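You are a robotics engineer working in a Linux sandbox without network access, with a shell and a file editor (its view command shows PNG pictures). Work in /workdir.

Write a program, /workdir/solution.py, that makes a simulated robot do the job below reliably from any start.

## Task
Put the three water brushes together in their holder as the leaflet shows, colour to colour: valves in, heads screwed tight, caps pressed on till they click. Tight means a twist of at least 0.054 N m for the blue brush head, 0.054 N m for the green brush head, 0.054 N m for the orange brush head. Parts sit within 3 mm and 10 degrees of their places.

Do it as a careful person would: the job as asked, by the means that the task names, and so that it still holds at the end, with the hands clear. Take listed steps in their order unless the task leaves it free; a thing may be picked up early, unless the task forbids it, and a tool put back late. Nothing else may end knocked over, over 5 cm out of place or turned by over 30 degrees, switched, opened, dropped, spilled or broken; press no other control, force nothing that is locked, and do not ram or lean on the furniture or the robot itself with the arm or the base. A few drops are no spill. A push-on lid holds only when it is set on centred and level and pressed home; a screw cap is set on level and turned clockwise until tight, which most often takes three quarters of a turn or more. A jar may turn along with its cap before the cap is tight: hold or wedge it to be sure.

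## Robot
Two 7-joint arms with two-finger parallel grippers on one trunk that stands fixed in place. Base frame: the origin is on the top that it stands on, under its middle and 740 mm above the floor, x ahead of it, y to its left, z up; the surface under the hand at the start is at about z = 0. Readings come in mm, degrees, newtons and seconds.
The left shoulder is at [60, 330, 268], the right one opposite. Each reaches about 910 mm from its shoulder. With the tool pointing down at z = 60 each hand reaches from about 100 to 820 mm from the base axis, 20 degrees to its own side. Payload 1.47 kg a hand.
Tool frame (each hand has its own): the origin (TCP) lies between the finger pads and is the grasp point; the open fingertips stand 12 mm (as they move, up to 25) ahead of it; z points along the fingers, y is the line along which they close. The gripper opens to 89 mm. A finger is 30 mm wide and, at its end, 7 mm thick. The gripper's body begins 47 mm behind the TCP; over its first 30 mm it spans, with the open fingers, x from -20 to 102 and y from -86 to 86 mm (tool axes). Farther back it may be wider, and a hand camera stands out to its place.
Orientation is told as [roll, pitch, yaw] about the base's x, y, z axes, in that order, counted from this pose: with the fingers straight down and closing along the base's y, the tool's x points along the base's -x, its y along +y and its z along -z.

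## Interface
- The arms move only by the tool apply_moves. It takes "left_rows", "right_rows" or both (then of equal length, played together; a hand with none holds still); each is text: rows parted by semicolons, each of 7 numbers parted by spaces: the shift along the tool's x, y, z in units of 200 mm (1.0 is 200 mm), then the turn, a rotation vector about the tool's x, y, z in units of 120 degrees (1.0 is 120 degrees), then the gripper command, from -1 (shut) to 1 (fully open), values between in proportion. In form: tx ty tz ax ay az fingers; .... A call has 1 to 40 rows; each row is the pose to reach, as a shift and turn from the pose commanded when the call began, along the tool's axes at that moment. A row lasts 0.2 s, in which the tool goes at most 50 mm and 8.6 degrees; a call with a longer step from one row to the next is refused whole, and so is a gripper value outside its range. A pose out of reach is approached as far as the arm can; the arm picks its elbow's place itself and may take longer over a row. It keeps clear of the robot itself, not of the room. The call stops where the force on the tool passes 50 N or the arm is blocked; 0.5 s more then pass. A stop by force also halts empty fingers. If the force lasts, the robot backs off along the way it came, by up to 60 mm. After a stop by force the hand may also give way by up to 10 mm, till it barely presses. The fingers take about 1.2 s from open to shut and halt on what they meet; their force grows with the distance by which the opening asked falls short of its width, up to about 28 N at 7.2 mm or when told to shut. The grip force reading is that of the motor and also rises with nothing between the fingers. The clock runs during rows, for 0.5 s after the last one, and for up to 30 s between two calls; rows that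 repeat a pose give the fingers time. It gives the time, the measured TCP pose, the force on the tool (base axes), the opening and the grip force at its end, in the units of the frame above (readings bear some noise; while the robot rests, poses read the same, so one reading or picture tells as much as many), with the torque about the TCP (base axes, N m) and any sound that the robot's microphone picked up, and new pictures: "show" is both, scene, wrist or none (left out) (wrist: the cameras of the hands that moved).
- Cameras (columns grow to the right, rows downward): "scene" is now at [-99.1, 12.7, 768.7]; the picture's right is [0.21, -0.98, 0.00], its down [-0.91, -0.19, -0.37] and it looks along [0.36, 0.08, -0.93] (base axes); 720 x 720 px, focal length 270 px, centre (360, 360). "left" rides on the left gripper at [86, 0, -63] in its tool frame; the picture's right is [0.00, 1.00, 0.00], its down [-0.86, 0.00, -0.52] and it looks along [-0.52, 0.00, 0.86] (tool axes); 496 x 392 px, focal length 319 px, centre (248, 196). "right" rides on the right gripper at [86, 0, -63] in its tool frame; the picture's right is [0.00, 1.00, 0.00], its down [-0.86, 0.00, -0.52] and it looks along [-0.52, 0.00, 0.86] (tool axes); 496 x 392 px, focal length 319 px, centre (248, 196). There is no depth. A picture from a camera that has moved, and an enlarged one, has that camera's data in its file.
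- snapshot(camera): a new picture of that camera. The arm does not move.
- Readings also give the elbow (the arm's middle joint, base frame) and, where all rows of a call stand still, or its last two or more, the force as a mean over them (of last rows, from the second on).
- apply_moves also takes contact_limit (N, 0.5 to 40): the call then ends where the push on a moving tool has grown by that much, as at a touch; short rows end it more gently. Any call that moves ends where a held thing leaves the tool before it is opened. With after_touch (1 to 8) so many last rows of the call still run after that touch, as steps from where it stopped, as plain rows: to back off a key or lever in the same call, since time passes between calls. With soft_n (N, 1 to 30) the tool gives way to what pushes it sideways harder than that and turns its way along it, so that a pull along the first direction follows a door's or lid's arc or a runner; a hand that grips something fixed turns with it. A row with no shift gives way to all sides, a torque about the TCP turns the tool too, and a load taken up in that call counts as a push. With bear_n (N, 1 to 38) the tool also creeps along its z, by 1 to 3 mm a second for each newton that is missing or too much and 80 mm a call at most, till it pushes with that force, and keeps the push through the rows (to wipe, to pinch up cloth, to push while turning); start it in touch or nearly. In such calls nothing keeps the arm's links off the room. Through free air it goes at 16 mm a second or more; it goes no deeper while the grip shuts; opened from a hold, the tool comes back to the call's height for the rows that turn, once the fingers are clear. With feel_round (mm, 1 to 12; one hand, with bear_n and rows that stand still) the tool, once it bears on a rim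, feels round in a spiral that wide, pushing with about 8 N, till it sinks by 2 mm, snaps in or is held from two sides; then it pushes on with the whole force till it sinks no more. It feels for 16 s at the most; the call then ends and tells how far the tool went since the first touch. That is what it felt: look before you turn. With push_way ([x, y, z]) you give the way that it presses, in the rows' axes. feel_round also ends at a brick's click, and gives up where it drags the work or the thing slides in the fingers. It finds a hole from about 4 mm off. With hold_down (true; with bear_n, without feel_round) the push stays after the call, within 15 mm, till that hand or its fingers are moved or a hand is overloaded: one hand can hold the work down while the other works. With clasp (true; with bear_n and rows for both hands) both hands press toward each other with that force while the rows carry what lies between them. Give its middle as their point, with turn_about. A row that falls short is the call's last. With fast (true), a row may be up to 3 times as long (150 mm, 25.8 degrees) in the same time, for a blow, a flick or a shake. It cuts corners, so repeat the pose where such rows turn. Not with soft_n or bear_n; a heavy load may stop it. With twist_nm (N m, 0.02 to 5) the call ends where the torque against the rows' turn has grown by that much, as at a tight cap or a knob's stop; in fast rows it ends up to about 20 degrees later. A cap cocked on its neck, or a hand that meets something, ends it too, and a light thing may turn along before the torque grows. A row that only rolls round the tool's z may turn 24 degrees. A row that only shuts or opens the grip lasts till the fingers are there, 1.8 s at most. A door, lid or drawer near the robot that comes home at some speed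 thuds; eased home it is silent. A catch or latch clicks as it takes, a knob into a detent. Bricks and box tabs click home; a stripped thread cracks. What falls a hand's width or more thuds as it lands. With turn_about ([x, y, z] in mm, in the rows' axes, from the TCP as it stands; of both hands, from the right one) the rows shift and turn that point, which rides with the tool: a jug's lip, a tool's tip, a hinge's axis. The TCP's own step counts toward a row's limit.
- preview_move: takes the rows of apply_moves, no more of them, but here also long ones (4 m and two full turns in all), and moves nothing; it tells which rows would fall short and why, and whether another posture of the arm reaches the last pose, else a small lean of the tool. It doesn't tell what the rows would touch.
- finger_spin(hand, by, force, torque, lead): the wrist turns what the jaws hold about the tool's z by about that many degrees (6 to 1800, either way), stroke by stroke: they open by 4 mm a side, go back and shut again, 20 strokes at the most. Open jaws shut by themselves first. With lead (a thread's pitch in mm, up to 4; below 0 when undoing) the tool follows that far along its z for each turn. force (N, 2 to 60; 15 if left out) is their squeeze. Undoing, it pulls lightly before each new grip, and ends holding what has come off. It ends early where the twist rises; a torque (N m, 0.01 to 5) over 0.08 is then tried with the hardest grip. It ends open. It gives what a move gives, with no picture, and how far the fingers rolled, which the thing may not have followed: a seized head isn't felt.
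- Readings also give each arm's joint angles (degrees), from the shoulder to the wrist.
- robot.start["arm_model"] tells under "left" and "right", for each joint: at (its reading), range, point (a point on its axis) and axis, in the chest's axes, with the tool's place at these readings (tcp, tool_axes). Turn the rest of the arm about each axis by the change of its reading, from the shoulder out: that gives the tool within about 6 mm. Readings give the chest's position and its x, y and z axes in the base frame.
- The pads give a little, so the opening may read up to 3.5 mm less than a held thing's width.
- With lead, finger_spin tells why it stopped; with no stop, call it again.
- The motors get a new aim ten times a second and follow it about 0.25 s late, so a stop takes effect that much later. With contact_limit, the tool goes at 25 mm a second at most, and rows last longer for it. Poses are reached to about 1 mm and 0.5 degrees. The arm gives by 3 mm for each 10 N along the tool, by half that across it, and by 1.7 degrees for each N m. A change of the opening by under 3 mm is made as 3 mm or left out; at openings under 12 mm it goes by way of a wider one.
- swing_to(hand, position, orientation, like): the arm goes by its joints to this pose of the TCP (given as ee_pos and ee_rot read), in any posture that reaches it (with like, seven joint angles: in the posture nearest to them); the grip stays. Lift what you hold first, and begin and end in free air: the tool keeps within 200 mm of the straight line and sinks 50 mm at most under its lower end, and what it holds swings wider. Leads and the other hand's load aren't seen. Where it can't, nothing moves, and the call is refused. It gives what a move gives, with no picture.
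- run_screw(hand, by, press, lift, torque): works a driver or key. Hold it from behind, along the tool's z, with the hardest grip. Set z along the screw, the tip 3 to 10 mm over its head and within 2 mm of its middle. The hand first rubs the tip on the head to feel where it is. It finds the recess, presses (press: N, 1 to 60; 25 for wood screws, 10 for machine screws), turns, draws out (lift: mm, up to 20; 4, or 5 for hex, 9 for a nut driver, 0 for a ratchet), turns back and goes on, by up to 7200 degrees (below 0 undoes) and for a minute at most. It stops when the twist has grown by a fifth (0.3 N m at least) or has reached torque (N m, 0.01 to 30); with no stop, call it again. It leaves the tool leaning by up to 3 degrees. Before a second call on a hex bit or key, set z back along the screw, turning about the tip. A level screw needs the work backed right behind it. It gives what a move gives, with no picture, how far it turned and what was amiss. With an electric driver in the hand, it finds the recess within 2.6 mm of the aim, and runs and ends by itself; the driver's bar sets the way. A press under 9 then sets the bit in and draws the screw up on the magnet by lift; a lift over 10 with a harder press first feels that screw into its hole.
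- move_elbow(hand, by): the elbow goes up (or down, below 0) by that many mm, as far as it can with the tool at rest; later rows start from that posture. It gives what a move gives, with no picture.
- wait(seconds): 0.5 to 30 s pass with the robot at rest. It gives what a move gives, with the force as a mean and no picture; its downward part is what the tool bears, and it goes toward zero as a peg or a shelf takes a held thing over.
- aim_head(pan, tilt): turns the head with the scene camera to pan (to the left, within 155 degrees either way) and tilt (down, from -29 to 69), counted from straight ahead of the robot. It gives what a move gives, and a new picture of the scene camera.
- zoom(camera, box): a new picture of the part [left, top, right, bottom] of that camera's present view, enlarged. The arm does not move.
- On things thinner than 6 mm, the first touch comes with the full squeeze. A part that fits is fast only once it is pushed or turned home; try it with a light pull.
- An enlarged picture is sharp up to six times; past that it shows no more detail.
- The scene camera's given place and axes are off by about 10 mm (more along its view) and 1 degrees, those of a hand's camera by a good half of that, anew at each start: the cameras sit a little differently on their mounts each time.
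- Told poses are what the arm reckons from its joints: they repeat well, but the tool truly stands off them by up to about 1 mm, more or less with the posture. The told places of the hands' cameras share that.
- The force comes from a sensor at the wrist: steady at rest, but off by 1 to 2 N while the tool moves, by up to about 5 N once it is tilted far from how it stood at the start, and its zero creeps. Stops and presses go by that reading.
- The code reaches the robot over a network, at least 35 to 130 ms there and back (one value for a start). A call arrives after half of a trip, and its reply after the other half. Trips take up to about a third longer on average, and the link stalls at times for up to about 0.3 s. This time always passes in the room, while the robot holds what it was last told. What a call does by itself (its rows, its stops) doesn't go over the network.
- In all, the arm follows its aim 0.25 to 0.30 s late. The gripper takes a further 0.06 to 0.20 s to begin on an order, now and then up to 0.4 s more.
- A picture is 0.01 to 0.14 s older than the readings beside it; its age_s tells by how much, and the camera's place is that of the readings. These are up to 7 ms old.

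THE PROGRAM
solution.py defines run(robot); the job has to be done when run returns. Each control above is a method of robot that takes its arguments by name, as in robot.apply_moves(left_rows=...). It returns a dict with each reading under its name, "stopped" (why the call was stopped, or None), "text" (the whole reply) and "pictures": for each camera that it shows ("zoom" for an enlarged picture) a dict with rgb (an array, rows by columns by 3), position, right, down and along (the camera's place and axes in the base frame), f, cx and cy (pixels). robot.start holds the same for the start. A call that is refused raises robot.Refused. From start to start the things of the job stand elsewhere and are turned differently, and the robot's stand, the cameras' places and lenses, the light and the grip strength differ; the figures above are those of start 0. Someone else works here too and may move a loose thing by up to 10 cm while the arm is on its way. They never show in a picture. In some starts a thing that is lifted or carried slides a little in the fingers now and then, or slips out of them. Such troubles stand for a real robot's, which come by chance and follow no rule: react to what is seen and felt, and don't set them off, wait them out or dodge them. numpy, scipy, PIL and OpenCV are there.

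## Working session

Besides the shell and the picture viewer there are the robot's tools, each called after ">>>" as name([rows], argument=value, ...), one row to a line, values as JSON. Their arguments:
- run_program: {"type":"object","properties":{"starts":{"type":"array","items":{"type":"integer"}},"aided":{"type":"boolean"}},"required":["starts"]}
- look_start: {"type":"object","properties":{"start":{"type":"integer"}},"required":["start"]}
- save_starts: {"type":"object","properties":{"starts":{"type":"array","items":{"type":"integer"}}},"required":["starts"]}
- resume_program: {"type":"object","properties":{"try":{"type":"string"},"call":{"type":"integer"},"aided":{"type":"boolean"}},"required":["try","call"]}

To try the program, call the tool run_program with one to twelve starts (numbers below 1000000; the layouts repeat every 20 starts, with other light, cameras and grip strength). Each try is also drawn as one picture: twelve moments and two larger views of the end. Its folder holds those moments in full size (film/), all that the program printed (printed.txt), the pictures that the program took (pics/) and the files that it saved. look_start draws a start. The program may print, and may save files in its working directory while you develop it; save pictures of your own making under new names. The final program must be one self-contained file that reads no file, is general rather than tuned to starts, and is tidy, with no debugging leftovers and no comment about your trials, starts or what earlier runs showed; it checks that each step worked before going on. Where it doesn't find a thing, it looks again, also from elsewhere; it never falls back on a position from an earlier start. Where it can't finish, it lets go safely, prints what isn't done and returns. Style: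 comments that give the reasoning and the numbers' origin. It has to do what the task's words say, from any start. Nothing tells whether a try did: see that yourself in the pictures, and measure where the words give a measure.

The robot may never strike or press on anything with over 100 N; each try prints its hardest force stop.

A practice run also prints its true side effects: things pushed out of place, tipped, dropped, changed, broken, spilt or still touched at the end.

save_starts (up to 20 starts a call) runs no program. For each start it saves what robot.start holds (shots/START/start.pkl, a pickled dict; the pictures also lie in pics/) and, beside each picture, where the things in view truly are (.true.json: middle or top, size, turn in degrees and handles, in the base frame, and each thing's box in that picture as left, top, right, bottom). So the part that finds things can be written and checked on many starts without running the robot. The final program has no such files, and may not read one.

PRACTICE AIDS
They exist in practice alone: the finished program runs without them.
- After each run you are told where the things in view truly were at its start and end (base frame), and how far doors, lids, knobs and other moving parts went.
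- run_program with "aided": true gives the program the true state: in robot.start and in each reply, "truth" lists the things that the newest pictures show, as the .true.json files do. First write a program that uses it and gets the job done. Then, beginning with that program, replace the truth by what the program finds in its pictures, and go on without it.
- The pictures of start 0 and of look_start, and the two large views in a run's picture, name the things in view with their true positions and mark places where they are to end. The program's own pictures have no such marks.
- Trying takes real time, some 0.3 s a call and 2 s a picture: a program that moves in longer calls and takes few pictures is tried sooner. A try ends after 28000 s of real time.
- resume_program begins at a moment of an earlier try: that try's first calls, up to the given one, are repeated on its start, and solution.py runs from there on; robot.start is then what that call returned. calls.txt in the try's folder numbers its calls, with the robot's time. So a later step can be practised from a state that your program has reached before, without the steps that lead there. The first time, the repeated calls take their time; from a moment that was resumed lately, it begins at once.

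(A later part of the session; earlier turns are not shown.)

```bash
cd /workdir; export OMP_NUM_THREADS=1; cat dev/cases.py; cat src/g_see.py; grep -n "inspect orange cap" runs/033_start295/log.txt runs/033_start295/printed.txt | head -20
```

```text
exec(open('/workdir/dev/data.py').read())
import types
class Run:
    def __init__(s,name):
        s.dir=glob.glob(f'/workdir/runs/{name}')[0]; s.calls=[]; s.cases=[]
        for fn,out in (('calls.pkl',s.calls),('cases.pkl',s.cases)):
            with open(f'{s.dir}/{fn}','rb') as f:
                while True:
                    try: out.append(pickle.load(f))
                    except Exception: break
    def picture(s,d):
        p=dict(list(s.calls[d['call']][2]['pictures'].values())[0]); p['rgb']=cv2.imdecode(p['rgb'],1)
        q=Picture(p,types.SimpleNamespace(camera_place=lambda t:t,name=d['hand'],camera_error=d['err'],table_tint=d['tint'],opening=0,screens=lambda own=0:d['screens'],other=types.SimpleNamespace(screens=lambda:([],np.zeros((0,4)))))); q.told=d['told']; q.tool=d['tool']; q.call=d['call']
        return q
    def world(s,c):
        w=World(); w.boxes,w.holder=c['boxes'],c['holder']; w.floor=0
        for k,col,pose_,seated in c['parts']:
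            p=Part(k,col); p.pose,p.seated=pose_,seated; w.parts.append(p)
        return w
    def truth(s,call): return s.calls[call][2].get('truth')
def drawn(p,model,place,hidden=None,text='',size=(372,294)):
    im=p.rgb.clip(0,255).astype(np.uint8).copy()
    sg=Sighting(outline_of(**model),place,p,0.5,hidden)
    for _,pts,_ in outline_of(**model)(place,p):
        for a in p.project(carry(place,pts)): cv2.circle(im,(int(round(a[0])),int(round(a[1]))),1,(255,255,0),-1)
    for a,u in zip(p.project(carry(place,sg.points)),sg.sure/(1+(sg.misses(place)/1.5)**4) if len(sg.sure) else []): cv2.circle(im,(int(round(a[0])),int(round(a[1]))),1,(0,255,255) if u>.5 else (255,0,255),-1)
    cv2.putText(im,text,(4,18),0,0.6,(255,255,255),3);cv2.putText(im,text,(4,18),0,0.6,(0,0,0),1)
    return cv2.resize(im,size,interpolation=cv2.INTER_AREA)
def show(run,c,which=None,n=None,size=(372,294)):
    f=max(c['fits'],key=lambda f:f['support']) if which is None else c['fits'][which]; w=run.world(c); col=[x for x in COLOURS if x in c['what']]
    return [drawn(run.picture(d),f['model'],f['place'],functools.partial(w.hidden,without=w.brush(col[0]) if col and 'in hand' not in c['what'] else ()),f"{c['call']} {c['what'].replace('of the ','')[:26]} {f['support']:.2f}",size) for d in f['pics'][:n]]
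if __name__=='__main__' and os.sys.argv[0].endswith('cases.py'):
    import sys,re
    run=Run(sys.argv[1]); a,b=(int(sys.argv[3]),int(sys.argv[4])) if len(sys.argv)>4 else (0,9999); n=int(sys.argv[5]) if len(sys.argv)>5 else None
    ims=[im for c in run.cases if re.search(sys.argv[2],c['what']) and a<=c['call']<=b and c['fits'] for im in show(run,c,n=n)]
    sheet(ims[:20],4); print(len(ims))


# ---------------------------------------------------------------------------------------------------
# Finding things on the table
# ---------------------------------------------------------------------------------------------------

MAP_POINTS = MAP_CORNER + MAP_CELL * np.moveaxis(np.indices(MAP_SHAPE), 0, -1)
# The holder's frame lies in its top, at the middle socket, with the colour patches on the -x side.
PATCHES = [("deep " + colour, box_corners((6.5, 16, 0)) + (-17.5, (k - 1) * SOCKET_PITCH, 0))
           for k, colour in enumerate(COLOURS)]
BOARD = [("pale orange", box_corners(BOARD_HALF))]


def outline_of(pieces, mark=None):
    def outline(place, picture):
        found = silhouette(pieces, place, picture)
        if mark is not None and unit(picture.camera[:3, 3] - carry(place, mark[1])[0]) @ place[:3, 2] > 0.4:
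            found += silhouette([mark], place, picture)
        return found
    return outline


class PlanView:
    """Wide pictures laid on a surface over the map, given by its heights."""

    def __init__(self, pictures, heights, world):
        self.points = np.dstack([MAP_POINTS, np.broadcast_to(heights, MAP_SHAPE)])
        self.views = []
        for picture in pictures:
            pixels = picture.project(self.points).astype(np.float32)
            shown = picture.inside(pixels)
            hidden = shown[2::4, 2::4].copy()  # every fourth cell is enough to find what is hidden
            hidden[hidden] = world.hidden(self.points[2::4, 2::4][hidden], picture)
            hidden = cv2.resize(hidden.astype(np.uint8), MAP_SHAPE[::-1], interpolation=cv2.INTER_NEAREST)
            self.views.append((picture, pixels, shown & (cv2.dilate(hidden, disc(2)) == 0)))
        self.count = np.sum([shown for _, _, shown in self.views], 0)

    def each(self, colour):
        return [picture.sample(picture.likeness[colour], pixels) * shown for picture, pixels, shown in self.views]

    def mean(self, colour):
        return (np.sum(self.each(colour), 0) / (self.count + 0.3)).astype(np.float32)


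def best_match(pieces, maps, yaws):
    """Where the pieces, seen from above, are most filled with their colours and least surrounded by them.

    Gives each cell's best score, up to 1, and the yaw that has it.
    """
    size = int(max(np.linalg.norm(corners[:, :2], axis=1).max() for _, corners in pieces) / MAP_CELL) + 6
    scores = []
    for yaw in yaws:
        parts = []
        for colour in maps:
            inner = np.zeros((2 * size + 1,) * 2, np.uint8)
            for corners in (corners for name, corners in pieces if name == colour):
                cells = carry(turn(z=yaw), corners)[:, 1::-1] / MAP_CELL + size
                cv2.fillConvexPoly(inner, cv2.convexHull(np.round(cells * 16).astype(np.int32)), 1, shift=4)
            around = cv2.dilate(inner, disc(8 / MAP_CELL)) - cv2.dilate(inner, disc(2 / MAP_CELL))
            parts.append(cv2.filter2D(maps[colour], -1, inner / inner.sum() - around / around.sum()))
        scores.append(np.min(parts, 0))
    return np.max(scores, 0), np.asarray(yaws)[np.argmax(scores, 0)]


def find_fixture(pieces, height, pictures, world, yaws):
    """The pose of a large thing that stands level, or None."""
    view = PlanView(pictures, height, world)
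    score, yaw = best_match(pieces, {colour: view.mean(colour) for colour, _ in pieces}, yaws)
    cell = np.unravel_index(score.argmax(), MAP_SHAPE)
    start = shift(*MAP_POINTS[cell], height) @ turn(z=yaw[cell])
    place, support = fit(outline_of(pieces), start, pictures, (6, 6, 0.5, 0.1, 0.1, 4), (7, 5, 3, 2), world.hidden)
    return place if score.max() > 0.25 and support > 0.3 else None


def add_holder(world, place):
    world.holder = place
    world.boxes["holder"] = (place @ shift(z=-HOLDER_HALF[2]), HOLDER_HALF)
    for side in (-1, 1):  # the metal tabs by which it is bolted down, and their bolts
        foot = place @ shift(0, side * (HOLDER_HALF[1] + 10), -2 * HOLDER_HALF[2])
        world.boxes[f"tab {side}"], world.boxes[f"bolt {side}"] = (foot, (11, 10, 2.5)), (foot, (4, 4, 6))


def add_board(world, place, pictures):
    """The peg board has a row of holes, a row of thin pegs and a row of thick ones."""
    def darkness(side):
        holes = carry(place, [(side * PEG_PITCH, k * PEG_PITCH, BOARD_HALF[2]) for k in (-1, 0, 1)])[None]
        return sum((p.sample(p.rgb, p.project(holes)).sum(-1) * p.inside(p.project(holes))).sum() for p in pictures)

    world.boxes["board"] = (place, BOARD_HALF)
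    for row, k in itertools.product((0, max((-1, 1), key=darkness)), (-1, 0, 1)):
        peg = place @ shift(row * PEG_PITCH, k * PEG_PITCH, -BOARD_HALF[2])
        world.boxes[f"peg {abs(row)} {k}"] = (peg, (6.5, 6.5, PEG_TOP) if row else (5, 5, PEG_TOP))


def map_table(world, pictures):
    """Where the pictures show bare table; it ends at the walls."""
    bare = np.any([cv2.blur(value, (3, 3)) > 0.6 for value in PlanView(pictures, 0, world).each("table")], 0)
    labels, _ = ndimage.label(cv2.morphologyEx(bare.astype(np.uint8), cv2.MORPH_OPEN, disc(6 / MAP_CELL)))
    world.bare = labels == np.bincount(labels[labels > 0]).argmax()
    for axis in (0, 1):
        world.walls[axis] = MAP_CORNER[axis] + MAP_CELL * np.flatnonzero(world.bare.sum(1 - axis) > 15).max() - 6
    world.floor = 0.0
    map_clutter(world)


def map_clutter(world):
    """Whatever is neither bare table nor known is clutter, unless it is as small as a loose part."""
    world.boxes.pop("easel", None)
    points = np.dstack([MAP_POINTS, np.full(MAP_SHAPE, 8.0)])
    known = world.bare | (world.box_distance(points) < 25) | (world.part_distance(points) < 5)
    for pedestal in world.pedestals:
        known |= np.linalg.norm(MAP_POINTS - pedestal[:2], axis=-1) < 90
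    clutter = cv2.morphologyEx((~known).astype(np.uint8), cv2.MORPH_OPEN, disc(26 / MAP_CELL))
    clutter = cv2.dilate(clutter, disc(16 / MAP_CELL)).astype(bool) & ~known  # gives back the rounded corners
    world.bare |= known & (world.part_distance(points) < 5)
    world.clutter = MAP_CELL * (ndimage.distance_transform_edt(~clutter) - ndimage.distance_transform_edt(clutter))
    # The leaflet's easel, 420 wide, leans back from the robot, but its sides rise straight up.
    score, yaw = best_match([("easel", box_corners((50, 210, 0)))], {"easel": np.float32(clutter)}, range(-30, 31, 2))
    cell = np.unravel_index((score * (MAP_POINTS < world.walls - 20).all(-1)).argmax(), MAP_SHAPE)
    if score[cell] > 0.4:
        front = shift(*MAP_POINTS[cell]) @ turn(z=yaw[cell]) @ shift(x=-55)
        world.boxes["easel"] = (front @ turn(y=22) @ shift(50, 0, 152), (50, 218, 152))


def resting_poses(shape, foot, yaws):
    """How a part may rest over this point of the ground: lying (a head on its base and tip), or standing."""
    axes = [heading(yaw) - UP * np.sin(np.radians(shape.droop)) for yaw in yaws]
    lying = [frame(foot + UP * shape.rest_height, axis, UP) for axis in axes]
    standing = [frame(foot + UP * shape.length / 2, way * UP, heading(yaws[0])) for way in shape.stands]
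    return [place @ shift(z=-shape.length / 2) for place in lying + standing]


class Search:
    """Looks for parts in wide pictures, on the table and on top of the peg board and the holder."""

    def __init__(self, pictures, world):
        self.pictures, self.world = pictures, world
        self.ground = world.ground(MAP_POINTS)
        self.low, self.high = (PlanView(pictures, self.ground + z, world) for z in (8, 18))
        # A part that lies close by clutter is at first taken for a piece of it, so its fringe counts half.
        fringe = (world.clutter > -18) & (world.clutter < 5) & ((world.walls - MAP_POINTS).min(-1) > 5)
        self.open = np.maximum(world.fixed_distance(self.low.points) > 1, 0.5 * fringe).astype(np.float32)

    def spots(self, part):
        """Where there is something of the part's colour and size: (score, foot, yaw), the best first."""
        shape, found = part.shape, []
        lying = resting_poses(shape, np.zeros(3), [0])[0]
        cues = [([(colour, carry(lying, corners)) for colour, corners in shape.pieces], self.low, 1.0)]
        if shape.mark:  # upright, upside down or lying; dark specks are many, so the white dot counts most
            cues = [([("dot", ring(4, 0))], self.high, 1.0), ([("black", ring(4.5, 0))], self.low, 0.8),
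                    (cues[0][0], self.low, 0.7)]
        others = np.minimum(*(self.world.part_distance(view.points, part) for view in (self.low, self.high)))
        odds = self.open * (others > 3)
        # The bolts of the arms' flanges look like valves, and what has deceived before may do so again.
        doubts = [(pedestal, 80) for pedestal in self.world.pedestals] + [(place, 15) for place in part.decoys]
        odds[np.any([np.linalg.norm(MAP_POINTS - place[:2], axis=-1) < radius for place, radius in doubts], 0)] *= 0.6
        for pieces, view, weight in cues:
            colour = pieces[0][0]
            score, yaw = best_match(pieces, {colour: view.mean(colour) * (self.open > 0)}, range(0, 360, 10))
            score *= weight * odds
            for _ in range(5):
                cell = np.unravel_index(score.argmax(), MAP_SHAPE)
                found.append((score[cell], np.r_[MAP_POINTS[cell], self.ground[cell]], yaw[cell]))
                score[np.linalg.norm(MAP_POINTS - MAP_POINTS[cell], axis=-1) < 5 + shape.length / 3] = 0
        found.sort(key=lambda spot: -spot[0])
        return [spot for k, spot in enumerate(found)
                if spot[0] > 0.1 and all(np.linalg.norm(spot[1] - better[1]) > 8 for better in found[:k])]


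def fit_part(part, start, pictures, hidden, spread, reaches, slack=0.7):
    """Fit a part that may be off by spread = (mm level, mm in height, degrees)."""
    shape, (level, height, lean) = part.shape, spread
    moves = np.where(np.abs(start[2, :3]) > 0.7, height, level)
    return fit(outline_of(shape.pieces, shape.mark), start, pictures,
               (*moves, lean, lean, lean / 3 if shape.square else 1e-3), reaches, hidden, shape.length / 2, slack)


def likeliest(part, fits):
    # From above a valve's outline fits as well upside down, but upright it accounts for the dot too.
    return max(fits, key=lambda found: found[1] + (0.04 * found[0][2, 2] if part.shape.mark else 0))


def best_pose(part, foot, yaw, pictures, world, slack=0.7):
    """Try every way in which the part may rest there: the pose that fits best, and its support."""
    yaws = yaw + np.arange(0, 360, 60 if part.kind == "valve" else 180)
    pictures = [p for p in pictures if p.inside(p.project(foot))]
    fits = [fit_part(part, start, pictures, world.hidden, (4, 2, 10), (6, 4, 2.5, 1.5, 1, 0.7), slack)
            for start in resting_poses(part.shape, foot, yaws)]
    return likeliest(part, fits)


def bedded(shape, place, world):
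    """A fitted pose set right by the rule that things rest on something, mostly in a usual way."""
    middle, axis = carry(place, [(0, 0, shape.length / 2)])[0], place[:3, 2]
    usual = max(resting_poses(shape, middle * (1, 1, 0), [np.degrees(np.arctan2(axis[1], axis[0]))]),
                key=lambda option: option[:3, 2] @ axis)
    if usual[:3, 2] @ axis > np.cos(np.radians(5)):
        place = pose(usual[:3, :3], middle) @ shift(z=-shape.length / 2)
    if not shape.square and abs(axis[2]) < 0.9:
        place = frame(place[:3, 3], place[:3, 2], UP)
    along = np.linspace(0, shape.length, 25)
    under = carry(place, along[:, None] * UP)
    gaps = under[:, 2] - shape.radius_at(along) * np.sqrt(1.001 - place[2, 2] ** 2) - world.ground(under[:, :2])
    gap = gaps[gaps > -6].min(initial=6)
    return shift(z=-gap if gap < 3.5 else 0) @ place
runs/033_start295/log.txt:106:* inspect orange cap support=0.36
runs/033_start295/log.txt:112:* inspect orange cap support=0.4
runs/033_start295/log.txt:117:* inspect orange cap support=0.31
runs/033_start295/log.txt:122:* inspect orange cap support=0.36
runs/033_start295/log.txt:128:* inspect orange cap support=0.43
runs/033_start295/log.txt:157:* inspect orange cap support=0.51
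runs/033_start295/log.txt:1017:* inspect orange cap support=0.34
runs/033_start295/log.txt:1022:* inspect orange cap support=0.41
runs/033_start295/log.txt:1028:* inspect orange cap support=0.42
runs/033_start295/log.txt:1035:* inspect orange cap support=0.33
runs/033_start295/log.txt:1041:* inspect orange cap support=0.36
runs/033_start295/log.txt:1065:* inspect orange cap support=0.39
runs/033_start295/log.txt:1072:* inspect orange cap support=0.38
runs/033_start295/log.txt:1079:* inspect orange cap support=0.41
runs/033_start295/log.txt:1085:* inspect orange cap support=0.65
```

```bash
cd /workdir; export OMP_NUM_THREADS=1; python dev/cases.py 033_start295 'inspect orange cap' 0 2; cat src/f_picture.py
```

```text
# ---------------------------------------------------------------------------------------------------
# Pictures, and fitting a known shape to them
# ---------------------------------------------------------------------------------------------------

# Colours as (log red/green, log blue/green) less the same of the table, which cancels the light's and the
# camera's cast. The holder's and the peg board's wood has the tint of the pale orange parts.
TINTS = {"table": [(0.01, -0.01), (-0.05, 0.06)], "white": [(-0.16, 0.19)],
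         "pale orange": [(0.14, -0.15)], "deep orange": [(0.52, -0.5), (0.42, -0.27)],
         "pale green": [(-0.48, -0.06)], "deep green": [(-0.84, -0.35), (-0.7, -0.22)],
         "pale blue": [(-0.38, 0.47)], "deep blue": [(-0.58, 0.77), (-0.46, 0.67)]}


def tint(rgb):
    logs = np.log(rgb + 6)  # the 6 keeps the grain of dark pixels from looking like colour
    return logs[..., ::2] - logs[..., 1:2]


def ramp(value, low, high):
    return np.clip((value - low) / (high - low), 0, 1)


def disc(radius):
    return cv2.getStructuringElement(cv2.MORPH_ELLIPSE, (2 * int(radius) + 1,) * 2)


class Picture:
    def __init__(self, data, hand):
        self.hand, self.rgb = hand, np.asarray(data["rgb"], np.float32)
        self.told = hand.camera_place(frame(data["position"], data["along"], data["right"]))
        self.focal, self.centre = data["f"], np.array([data["cx"], data["cy"]]) - 0.5
        self.size = np.array(self.rgb.shape[1::-1])
        self.root = np.sqrt(self.rgb)  # the grain is about even on this scale
        (boxes, balls), (more_boxes, more_balls) = hand.screens(own=True), hand.other.screens()
        self.opening, self.screens = hand.opening, (boxes + more_boxes, np.vstack([balls, more_balls]))

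    @property
    def camera(self):
        return self.told @ self.hand.camera_error

    def project(self, points):
        camera = self.camera
        seen = (points - camera[:3, 3]) @ camera[:3, :3]
        return seen[..., :2] / np.maximum(seen[..., 2:], 1) * self.focal + self.centre

    def sample(self, image, pixels):
        pixels = pixels.astype(np.float32)
        return cv2.remap(image, pixels[..., 0], pixels[..., 1], cv2.INTER_LINEAR, borderMode=cv2.BORDER_REPLICATE)

    def inside(self, pixels):
        return ((pixels > 2) & (pixels < self.size - 3)).all(-1)

    def likeness(self):
        """For each colour, how much each pixel looks like it, from 0 to 1."""
        smooth = cv2.GaussianBlur(self.rgb, (0, 0), 0.7 if self.focal < 500 else 1.2)
        tints = tint(smooth) - self.hand.table_tint
        odds = {name: np.exp(-np.min([np.linalg.norm(tints - t, axis=-1) for t in samples], 0) / 0.035)
                for name, samples in TINTS.items()}
        total = sum(odds.values())
        maps = {name: value / total for name, value in odds.items()}
        light = smooth.max(-1) / np.percentile(smooth.max(-1), 78)
        # A shadow on wood is as dark as a valve, but keeps the wood's tint.
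        coolness = tints[..., 1] - tints[..., 0]
        maps["black"] = ramp(light, 0.75, 0.45) * ramp(coolness, 0.05, 0.2) * (maps["white"] + maps["table"]) ** 0.3
        maps["white"] = maps["white"] * ramp(light, 0.45, 0.75)
        maps["table"] = maps["table"] * ramp(light, 0.2, 0.35)
        maps["finger"] = ramp(light, 0.6, 0.35)
        # From afar a standing valve is a white dot about 5 pixels wide in a dark ring about 10 wide.
        level = np.log(self.rgb[..., 2] + 6)
        undotted = cv2.morphologyEx(level, cv2.MORPH_OPEN, disc(4))
        ringed = np.minimum(level - undotted, 1.5 * cv2.morphologyEx(undotted, cv2.MORPH_BLACKHAT, disc(11)))
        maps["dot"] = cv2.dilate(ramp(ringed, 0.15, 0.6), disc(2))
        return {name: value.astype(np.float32) for name, value in maps.items()}

    def edges(self, pixels, normals, reach, colours):
        """Search along an outline's outward normals for where its colours end: the offsets, and how sure.

        The colour says which edge is meant; the sharpest change of the raw picture nearby says where it lies.
        """
        pitch = max(0.25, reach / 32)
        steps = np.arange(-reach - 4, reach + 4, pitch)
        lines = pixels[:, None] + normals[:, None] * steps[:, None]
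        side = normals[:, None, ::-1] * (1, -1)

        def along(image):
            return np.mean([self.sample(image, lines + k * side) for k in (-1, 0, 1)], 0)

        def smoothed(profiles, width, order):
            return ndimage.gaussian_filter1d(profiles / pitch ** order, width / pitch, 1, order, mode="nearest")

        like = sum(along(self.likeness[name]) * (colours == name)[:, None] for name in set(colours))
        width = max(1.5, reach / 5)
        ending = np.maximum(-2.5 * width * smoothed(like, width, 1), 0)  # a full step gives about 1
        ending += 0.1 * smoothed(like, width, 0)  # an edge against a like colour counts a little
        # Shadows and shading have soft edges; taking off the slope at a coarser scale leaves the sharp ones.
        raw, fine = along(self.root), max(0.7, pitch)
        change = 3 * fine * np.linalg.norm(smoothed(raw, fine, 1) - 0.8 * smoothed(raw, fine + 2.5, 1), axis=-1)
        score = (ending + 0.08) ** 0.6 * ramp(change, 0.05, 1.5) ** 0.6 * (np.abs(steps) <= reach)
        # The outline moves as a whole, so the edges near its best common slide are preferred.
        slides = np.reshape(np.meshgrid(*[np.linspace(-reach, reach, 21)] * 2), (2, -1))
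        spread = ndimage.maximum_filter1d(score, 1 + 2 * int(max(1, reach / 8) / pitch), axis=1)
        index = np.clip(np.round((normals @ slides - steps[0]) / pitch).astype(int), 0, len(steps) - 1)
        merit = np.take_along_axis(spread, index, 1).sum(0) * (1 - 0.05 * (slides ** 2).sum(0) / reach ** 2)
        score /= 1 + ((steps - (normals @ slides[:, merit.argmax()])[:, None]) / max(1.5, reach / 3)) ** 2
        near = np.abs(steps - steps[score.argmax(1), None]) <= max(1, pitch)
        rows, best = np.arange(len(pixels)), np.clip((change * near).argmax(1), 1, len(steps) - 2)
        a, b, c = (change[rows, best + k] for k in (-1, 0, 1))
        offsets = steps[best] + pitch * np.clip((a - c) / (2 * (a - 2 * b + c) - 1e-9), -1, 1)
        return offsets, ramp(ending[rows, best], -0.15, 0.25) * ramp(b, 0.08, 0.4)


def silhouette(pieces, place, picture):
    """Points along the outline of a body of convex pieces, with the outward normals in the picture."""
    hulls, result = [], []
    for _, corners in pieces:
        pixels = picture.project(carry(place, corners)).astype(np.float32)
        order = cv2.convexHull(pixels, returnPoints=False)[:, 0]
        hulls.append((corners[np.r_[order, order[0]]], pixels[np.r_[order, order[0]]]))
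    for index, (corners, pixels) in enumerate(hulls):
        sides = np.diff(pixels, axis=0) + 1e-6
        run = np.r_[0, np.cumsum(np.linalg.norm(sides, axis=1))]
        count = int(np.clip(run[-1] / 4, 12, 110))
        at = (np.arange(count) + 0.5) * run[-1] / count
        points = np.column_stack([np.interp(at, run, c) for c in corners.T])
        normals = unit(sides[np.searchsorted(run, at) - 1, ::-1] * (1, -1))
        beyond = picture.project(carry(place, points)) + 1.5 * normals
        free = np.ones(count, bool)
        for other, (_, hull) in enumerate(hulls):
            if other != index:
                outward = np.diff(hull, axis=0)[:, ::-1] * (1, -1)
                free &= (((beyond[:, None] - hull[:-1]) * outward).sum(-1) > 0).any(1)
        result.append((pieces[index][0], points[free], normals[free]))
    return result


class Sighting:
    """The edges that one picture shows near a model's outline, within a reach in mm."""

    def __init__(self, outline, place, picture, reach, hidden=None):
        self.picture = picture
        self.scale = picture.focal / max(np.linalg.norm(place[:3, 3] - picture.camera[:3, 3]), 100)
        self.noise = max(0.6, reach * self.scale / 4)
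        pieces = outline(place, picture)
        colours = np.concatenate([[colour] * len(points) for colour, points, _ in pieces])
        points, normals = (np.vstack([piece[k] for piece in pieces]) for k in (1, 2))
        pixels = picture.project(carry(place, points))
        keep = picture.inside(pixels)
        if hidden is not None:
            keep &= ~hidden(carry(place, points), picture)
        self.points, self.pixels, self.normals, self.sure = points[keep], pixels[keep], normals[keep], np.zeros(0)
        if keep.any():
            offsets, self.sure = picture.edges(self.pixels, self.normals, max(2.0, reach * self.scale), colours[keep])
            self.pixels += offsets[:, None] * self.normals

    def misses(self, place):
        return ((self.picture.project(carry(place, self.points)) - self.pixels) * self.normals).sum(1) / self.noise


def varied(place, change, pivot=0.0):
    """A pose shifted along its own axes and turned about a point on its z axis."""
    return place @ shift(*change[:3]) @ shift(z=pivot) @ turn(*change[3:]) @ shift(z=-pivot)


def least_misses(misses, sure, change, spread):
    """One robust Gauss-Newton step that also keeps the change within its spread; with the misses left."""
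    now = misses(change)
    slopes = np.column_stack([(misses(change + 0.01 * e) - now) / 0.01 for e in np.eye(len(change))])
    step, stiffness = np.zeros(len(change)), np.asarray(spread, float) ** -2
    for _ in range(8):
        # Neighbouring edge points err together, so six of them count as one measurement.
        weights = sure / (1 + (now + slopes @ step) ** 2) / 6
        step = -np.linalg.solve(slopes.T @ (weights[:, None] * slopes) + np.diag(stiffness),
                                slopes.T @ (weights * now) + stiffness * change)
    return change + step, now + slopes @ step


def fit(outline, start, pictures, spread, reaches, hidden=None, pivot=0.0, slack=0.7):
    """Move a model from its start pose till its outline lies on the edges in the pictures.

    outline(pose, picture) lists (colour, points, normals); spread says how far (mm along, degrees about the
    model's axes) the start may be off; each reach (mm) is one round of searching for the edges. Each
    picture may slide by about slack mm, as the arm truly stands off its told pose by up to 1 mm.
    Gives the pose, and the share of the outline that lies on an edge.
    """
    def places(c):
        place = varied(start, c[:6], pivot)
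        return [shift(*p.told[:3, :2] @ slide) @ place for p, slide in zip(pictures, c[6:].reshape(-1, 2))]

    change, support = np.zeros(6 + 2 * len(pictures)), 0.0
    for reach in reaches:
        seen = [Sighting(outline, place, picture, reach, hidden) for place, picture in zip(places(change), pictures)]
        sure = np.concatenate([[]] + [s.sure for s in seen])
        if len(sure) < 8:
            return start, 0.0
        change, left = least_misses(lambda c: np.concatenate([s.misses(p) for s, p in zip(seen, places(c))]),
                                    sure, change, np.r_[spread, np.full(2 * len(pictures), slack)])
        support = np.mean(sure / (1 + (left / 1.5) ** 4))
    return varied(start, change[:6], pivot), support


def calibrate(hand, pictures, landmarks=(), hidden=None):
    """Find how the camera sits on its mount.

    The open fingers, whose place in the tool frame is known, fix it for things near the hand. Landmarks
    (outline, pose) that must stand still between the pictures fix its aim for things farther off.
    """
    y, tip = pictures[0].opening / 2, fingertip(pictures[0].opening)
    # The edges that stand against the background: the pad's end, its two long sides, the end's near side.
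    edges = [((10, y, tip - 0.56), (-10, y, tip - 0.56), 12), ((-14.8, y, tip - 6), (-14.8, y, tip - 22), 12),
             ((16.1, y + 6.46, tip - 17), (16.1, y + 6.46, tip - 5), 12),
             ((15.1, y + 6, tip - 1.19), (15.1, y + 3, tip - 1.19), 3)]
    lines = [(np.linspace(a, b, n) * (1, side, 1), side) for a, b, n in edges for side in (-1, 1)]

    def fingers(place, picture):
        ways = [side * unit(np.diff(picture.project(p[:2]), axis=0)[0]) for p, side in lines]
        normals = [np.tile((-way[1], way[0]), (len(p), 1)) for way, (p, _) in zip(ways, lines)]
        return [("finger", np.vstack([p for p, _ in lines]), np.vstack(normals))]

    # The fingers stand still in all pictures, while the background averages out.
    still = copy.copy(pictures[0])
    still.rgb, still.told = np.mean([p.rgb for p in pictures], 0), CAMERA_MOUNT
    still.root = np.sqrt(still.rgb)
    still.__dict__.pop("likeness", None)
    if not landmarks:  # a camera that sits far off would fit one finger only, so all its places are tried coarsely
        _, points, normals = fingers(None, still)[0]
        offsets = (np.indices((17, 17, 33)).reshape(3, -1).T - (8, 8, 16)) * 2.0
        pixels = still.project(points - offsets[:, None] @ still.camera[:3, :3].T)
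        inner, outer = (still.sample(still.likeness["finger"], pixels + k * normals) for k in (-4, 4))
        hand.camera_error = hand.camera_error @ shift(*offsets[(inner - outer).sum(1).argmax()])
    models = [(fingers, np.eye(4), [still], None)] + [(*mark, pictures, hidden) for mark in landmarks]
    change = np.zeros(6 * len(models))
    change[:6] = np.r_[hand.camera_error[:3, 3], rotation_vector(hand.camera_error)]

    def places(c):
        hand.camera_error = varied(np.eye(4), c[:6])
        return [np.eye(4)] + [varied(place, c[6 * k + 6:6 * k + 12]) for k, (_, place) in enumerate(landmarks)]

    def misses(c):
        return np.concatenate([s.misses(place) for place, some in zip(places(c), seen) for s in some])

    # The mount is specified to about 5 mm and half a degree; landmarks stand level on the table.
    spread = (5, 5, 8, 0.5, 0.5, 0.5) + (5, 5, 1, 0.1, 0.1, 2) * len(landmarks)
    for reach in (4, 3, 2, 1.5, 1, 0.6) if landmarks else (5, 3, 1.5, 0.8, 0.6):
        seen = [[Sighting(outline, place, p, reach if outline is not fingers or not landmarks else 0.6, hide)
                 for p in shown] for place, (outline, _, shown, hide) in zip(places(change), models)]
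        sure = np.concatenate([s.sure * (4 if s.picture is still else 1) for some in seen for s in some])
        change, _ = least_misses(misses, sure, change, spread)
    return places(change)[1:]Traceback (most recent call last):
  File "/workdir/dev/cases.py", line 36, in <module>
    sheet(ims[:20],4); print(len(ims))
    ~~~~~^^^^^^^^^^^^
  File "<string>", line 56, in sheet
IndexError: list index out of range
```

```bash
cd /workdir; export OMP_NUM_THREADS=1; python dev/cases.py 033_start295 'inspect orange cap'
```

```text
20
```

View /workdir/pics/m.png

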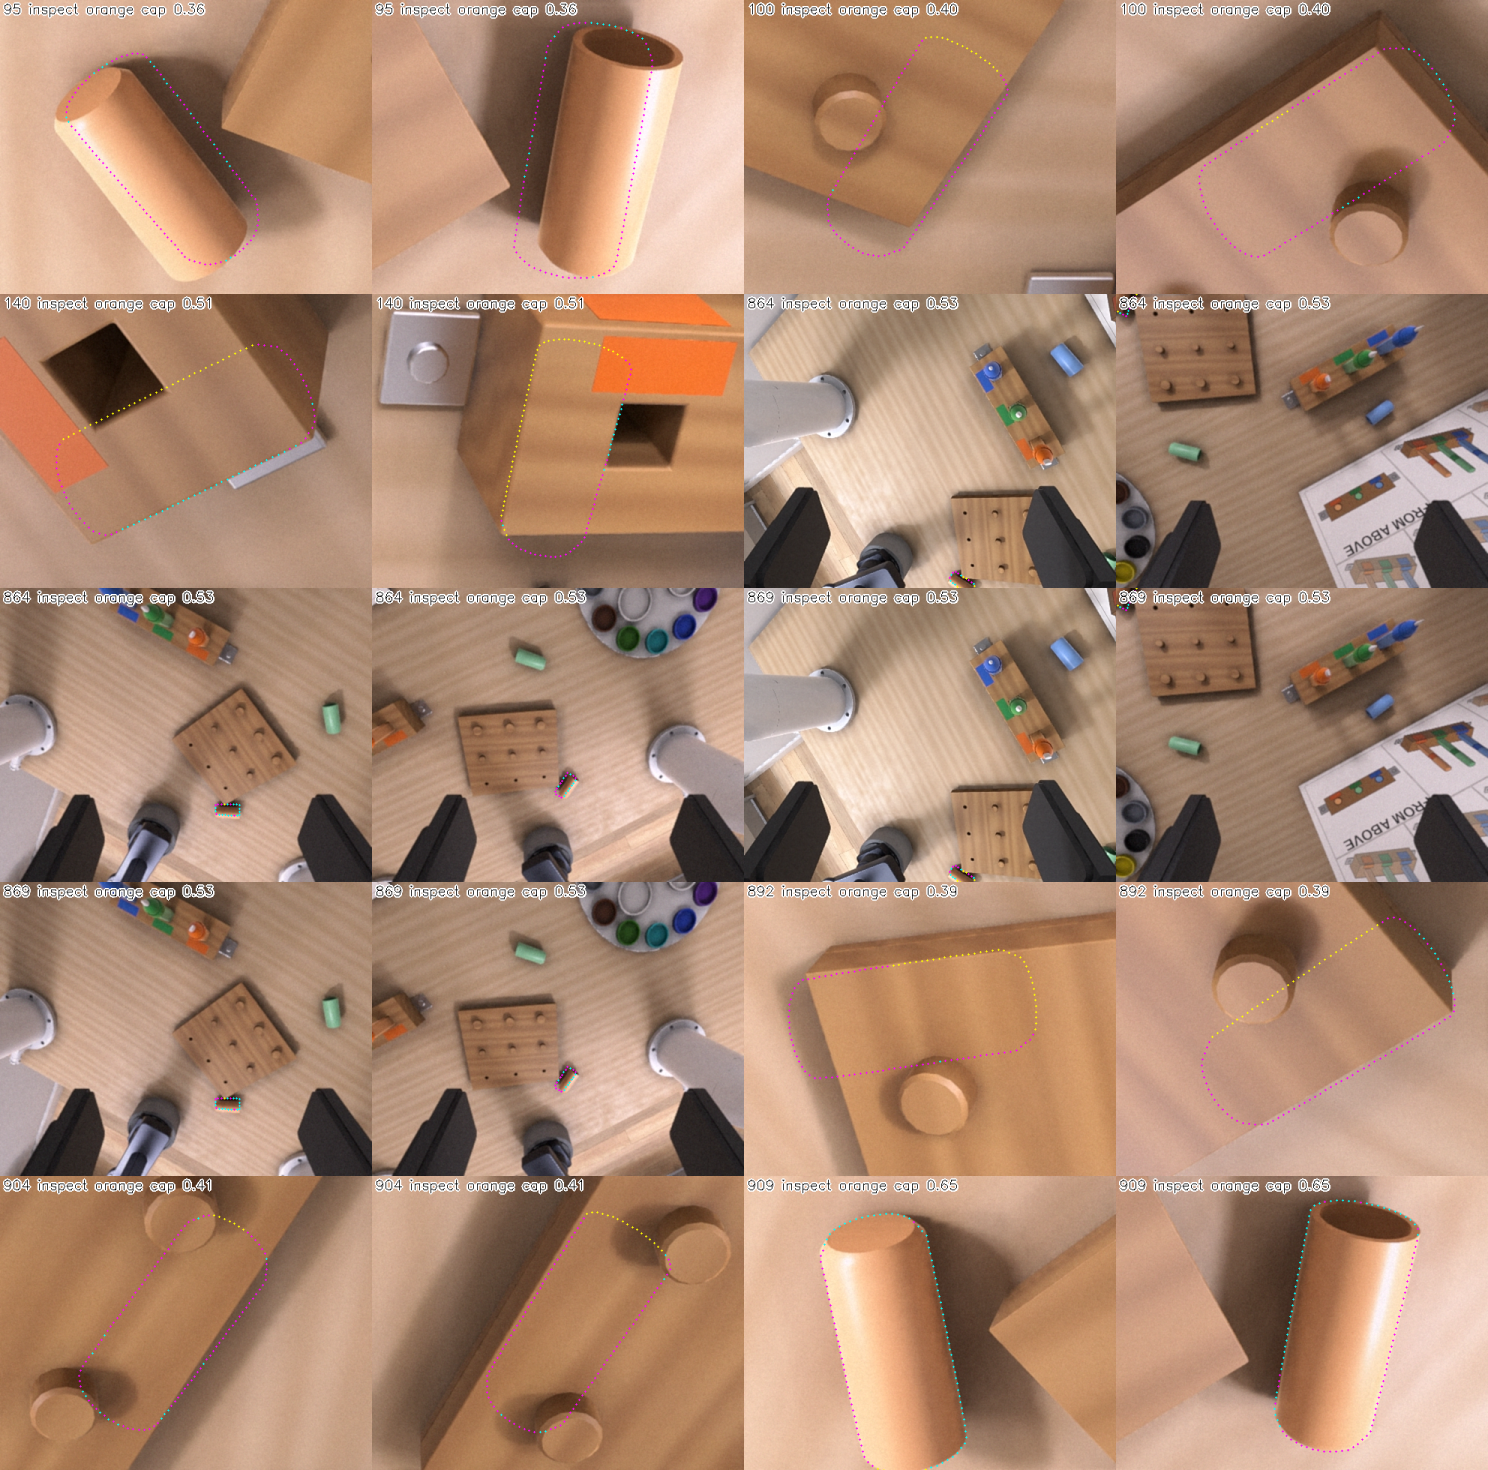

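```bash
cd /workdir; export OMP_NUM_THREADS=1; grep -n "def note" -A28 dev/harness.py; cat src/e_shapes.py | sed -n 40,95p; grep -h "inspect" runs/033_*/log.txt runs/028_*/log.txt | sed 's/.*support=//' | awk '{printf "%.1f\n", int($1*10)/10}' | sort | uniq -c
```

```text
14:def note(what,**kw):
15-    f=lambda v: np.round(v,2).tolist() if not isinstance(v,(str,bool,type(None))) else v
16-    print('*',what,' '.join(f'{k}={f(v)}' for k,v in kw.items()))
17-    if not _cases: _cases.append(open('cases.pkl','wb'))
18-    w=_world[0] if _world else None
19-    _pk.dump(dict(what=what,kw=kw,call=REC.n,fits=_fits[-12:],boxes=w and w.boxes,holder=w and w.holder,parts=w and [(p.kind,p.colour,p.pose,p.seated) for p in w.parts]),_cases[0]); _cases[0].flush(); _fits.clear()
20-def _short(v):
21-    if isinstance(v,str): return v if len(v)<60 else '%d rows, last %s'%(v.count(';')+1,v.split(';')[-1])
22-    if isinstance(v,(list,tuple)): return [round(x,1) for x in v]
23-    return v
24-class _Rec:
25-    def __init__(s,robot,replay=None):
26-        s._r=robot; s.Refused=robot.Refused; s.n=0; s.replay=replay or []; s.truth={}; s.f=open('calls.pkl','wb')
27-        s.start=s.replay[0][2] if s.replay else robot.start
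28-        s._keep('start',{},s.start)
29-    def _keep(s,name,kw,rep):
30-        r=rep
31-        if isinstance(rep,dict):
32-            for t in rep.get('truth') or []: s.truth[t['name']]=t
33-            r=dict(rep); r['pictures']={k:{a:(cv2.imencode('.png',b)[1] if a=='rgb' else b) for a,b in p.items()} for k,p in (rep.get('pictures') or {}).items()}
34-        _pk.dump((name,kw,r),s.f); s.f.flush()
35-    def __getattr__(s,name):
36-        def f(**kw):
37-            s.n+=1
38-            try:
39-                if s.n<len(s.replay):
40-                    nm,k0,rep=s.replay[s.n]
41-                    if nm!=name: print('REPLAY MISMATCH',s.n,nm,name); raise SystemExit
42-                    if isinstance(rep,str): raise s.Refused(rep)
        self.length, self.radius = self.profile.max(0) + (bristles, 0)
        # The height of its middle when it lies.
        self.rest_height = ((self.profile - (self.length / 2, 0)) @ heading(90 - droop)[:2]).max()
        self.balls = np.array([(0, 0, z, self.radius_at(z)) for z in np.linspace(4, self.length - 4, 9)])

    def bounds(self, margin, low=0.0, high=np.inf):
        """The corners of a box round a stretch of the part."""
        high = min(high, self.length)
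        return box_corners(np.add((self.radius, self.radius, (high - low) / 2), margin)) + (low + high) / 2 * UP

    def skin(self, low, high):
        """Points all over a stretch of the part."""
        return np.vstack([ring(self.radius_at(z), z)[::4] for z in np.linspace(low, min(high, self.profile[-1, 0]), 6)])

    def radius_at(self, z):
        return np.interp(z, *self.profile.T)


def shape_of(kind, colour):
    if kind == "barrel":
        return Shape("pale " + colour, [[(0, 5.6), (2, 7.5), (83, 7.5), (84.6, 6.5)], [(84.6, 6), (96.5, 5.9)]],
                     grip=(2, 83), seat=0, sinks=SOCKET_DEPTH, stands=(1,), square=True)
    if kind == "valve":
        return Shape("black", [[(0, 2.5), (0.6, 3), (9.8, 3)], [(9.8, 5.95), (17, 5.95), (18, 5)]],
                     grip=(10, 17), seat=86.7, sinks=9.8, stands=(1, -1), mark=("white", 18, 3))
    if kind == "head":
        return Shape("deep " + colour, [[(0, 10), (17.3, 9.85)], [(17.3, 8.05), (27.6, 8.05), (38.8, 3.3)]],
                     grip=(0, 17), seat=84.6, sinks=20, stands=(1,), bristles=16.2, droop=8)
    # A cap's way in is counted from the tip of the head's cone; the bristles pass with 5 mm of play.
    return Shape("pale " + colour, [[(0, 10.2), (12, 10.25), (42, 9.8), (45, 8.1)]],
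                 grip=(0, 42), seat=102.4, sinks=22, stands=(1, -1))


class Part:
    def __init__(self, kind, colour):
        self.kind, self.colour, self.shape = kind, colour, shape_of(kind, colour)
        self.pose = None  # None while it is not known where it is
        self.seated, self.clicked = False, False
        self.failures, self.decoys = 0, []  # decoys: places where it seemed to be, but could not be had

    def __str__(self):
        return f"valve of the {self.colour} brush" if self.kind == "valve" else f"{self.colour} {self.kind}"

    @property
    def middle(self):
        return carry(self.pose, [(0, 0, self.shape.length / 2)])[0]

    @property
    def yaw(self):
        return np.degrees(np.arctan2(self.pose[1, 2], self.pose[0, 2]))

    def distance(self, points):
        local = (points - self.pose[:3, 3]) @ self.pose[:3, :3]
        z, half = local[..., 2], self.shape.length / 2
        out = np.abs(local[..., :2]).max(-1) if self.shape.square else np.linalg.norm(local[..., :2], axis=-1)
        return corner_distance(np.stack([out - self.shape.radius_at(z), np.abs(z - half) - half], -1))
      1 0.1
      8 0.3
      5 0.4
      1 0.5
     13 0.6
     94 0.7
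    132 0.8
     58 0.9
```

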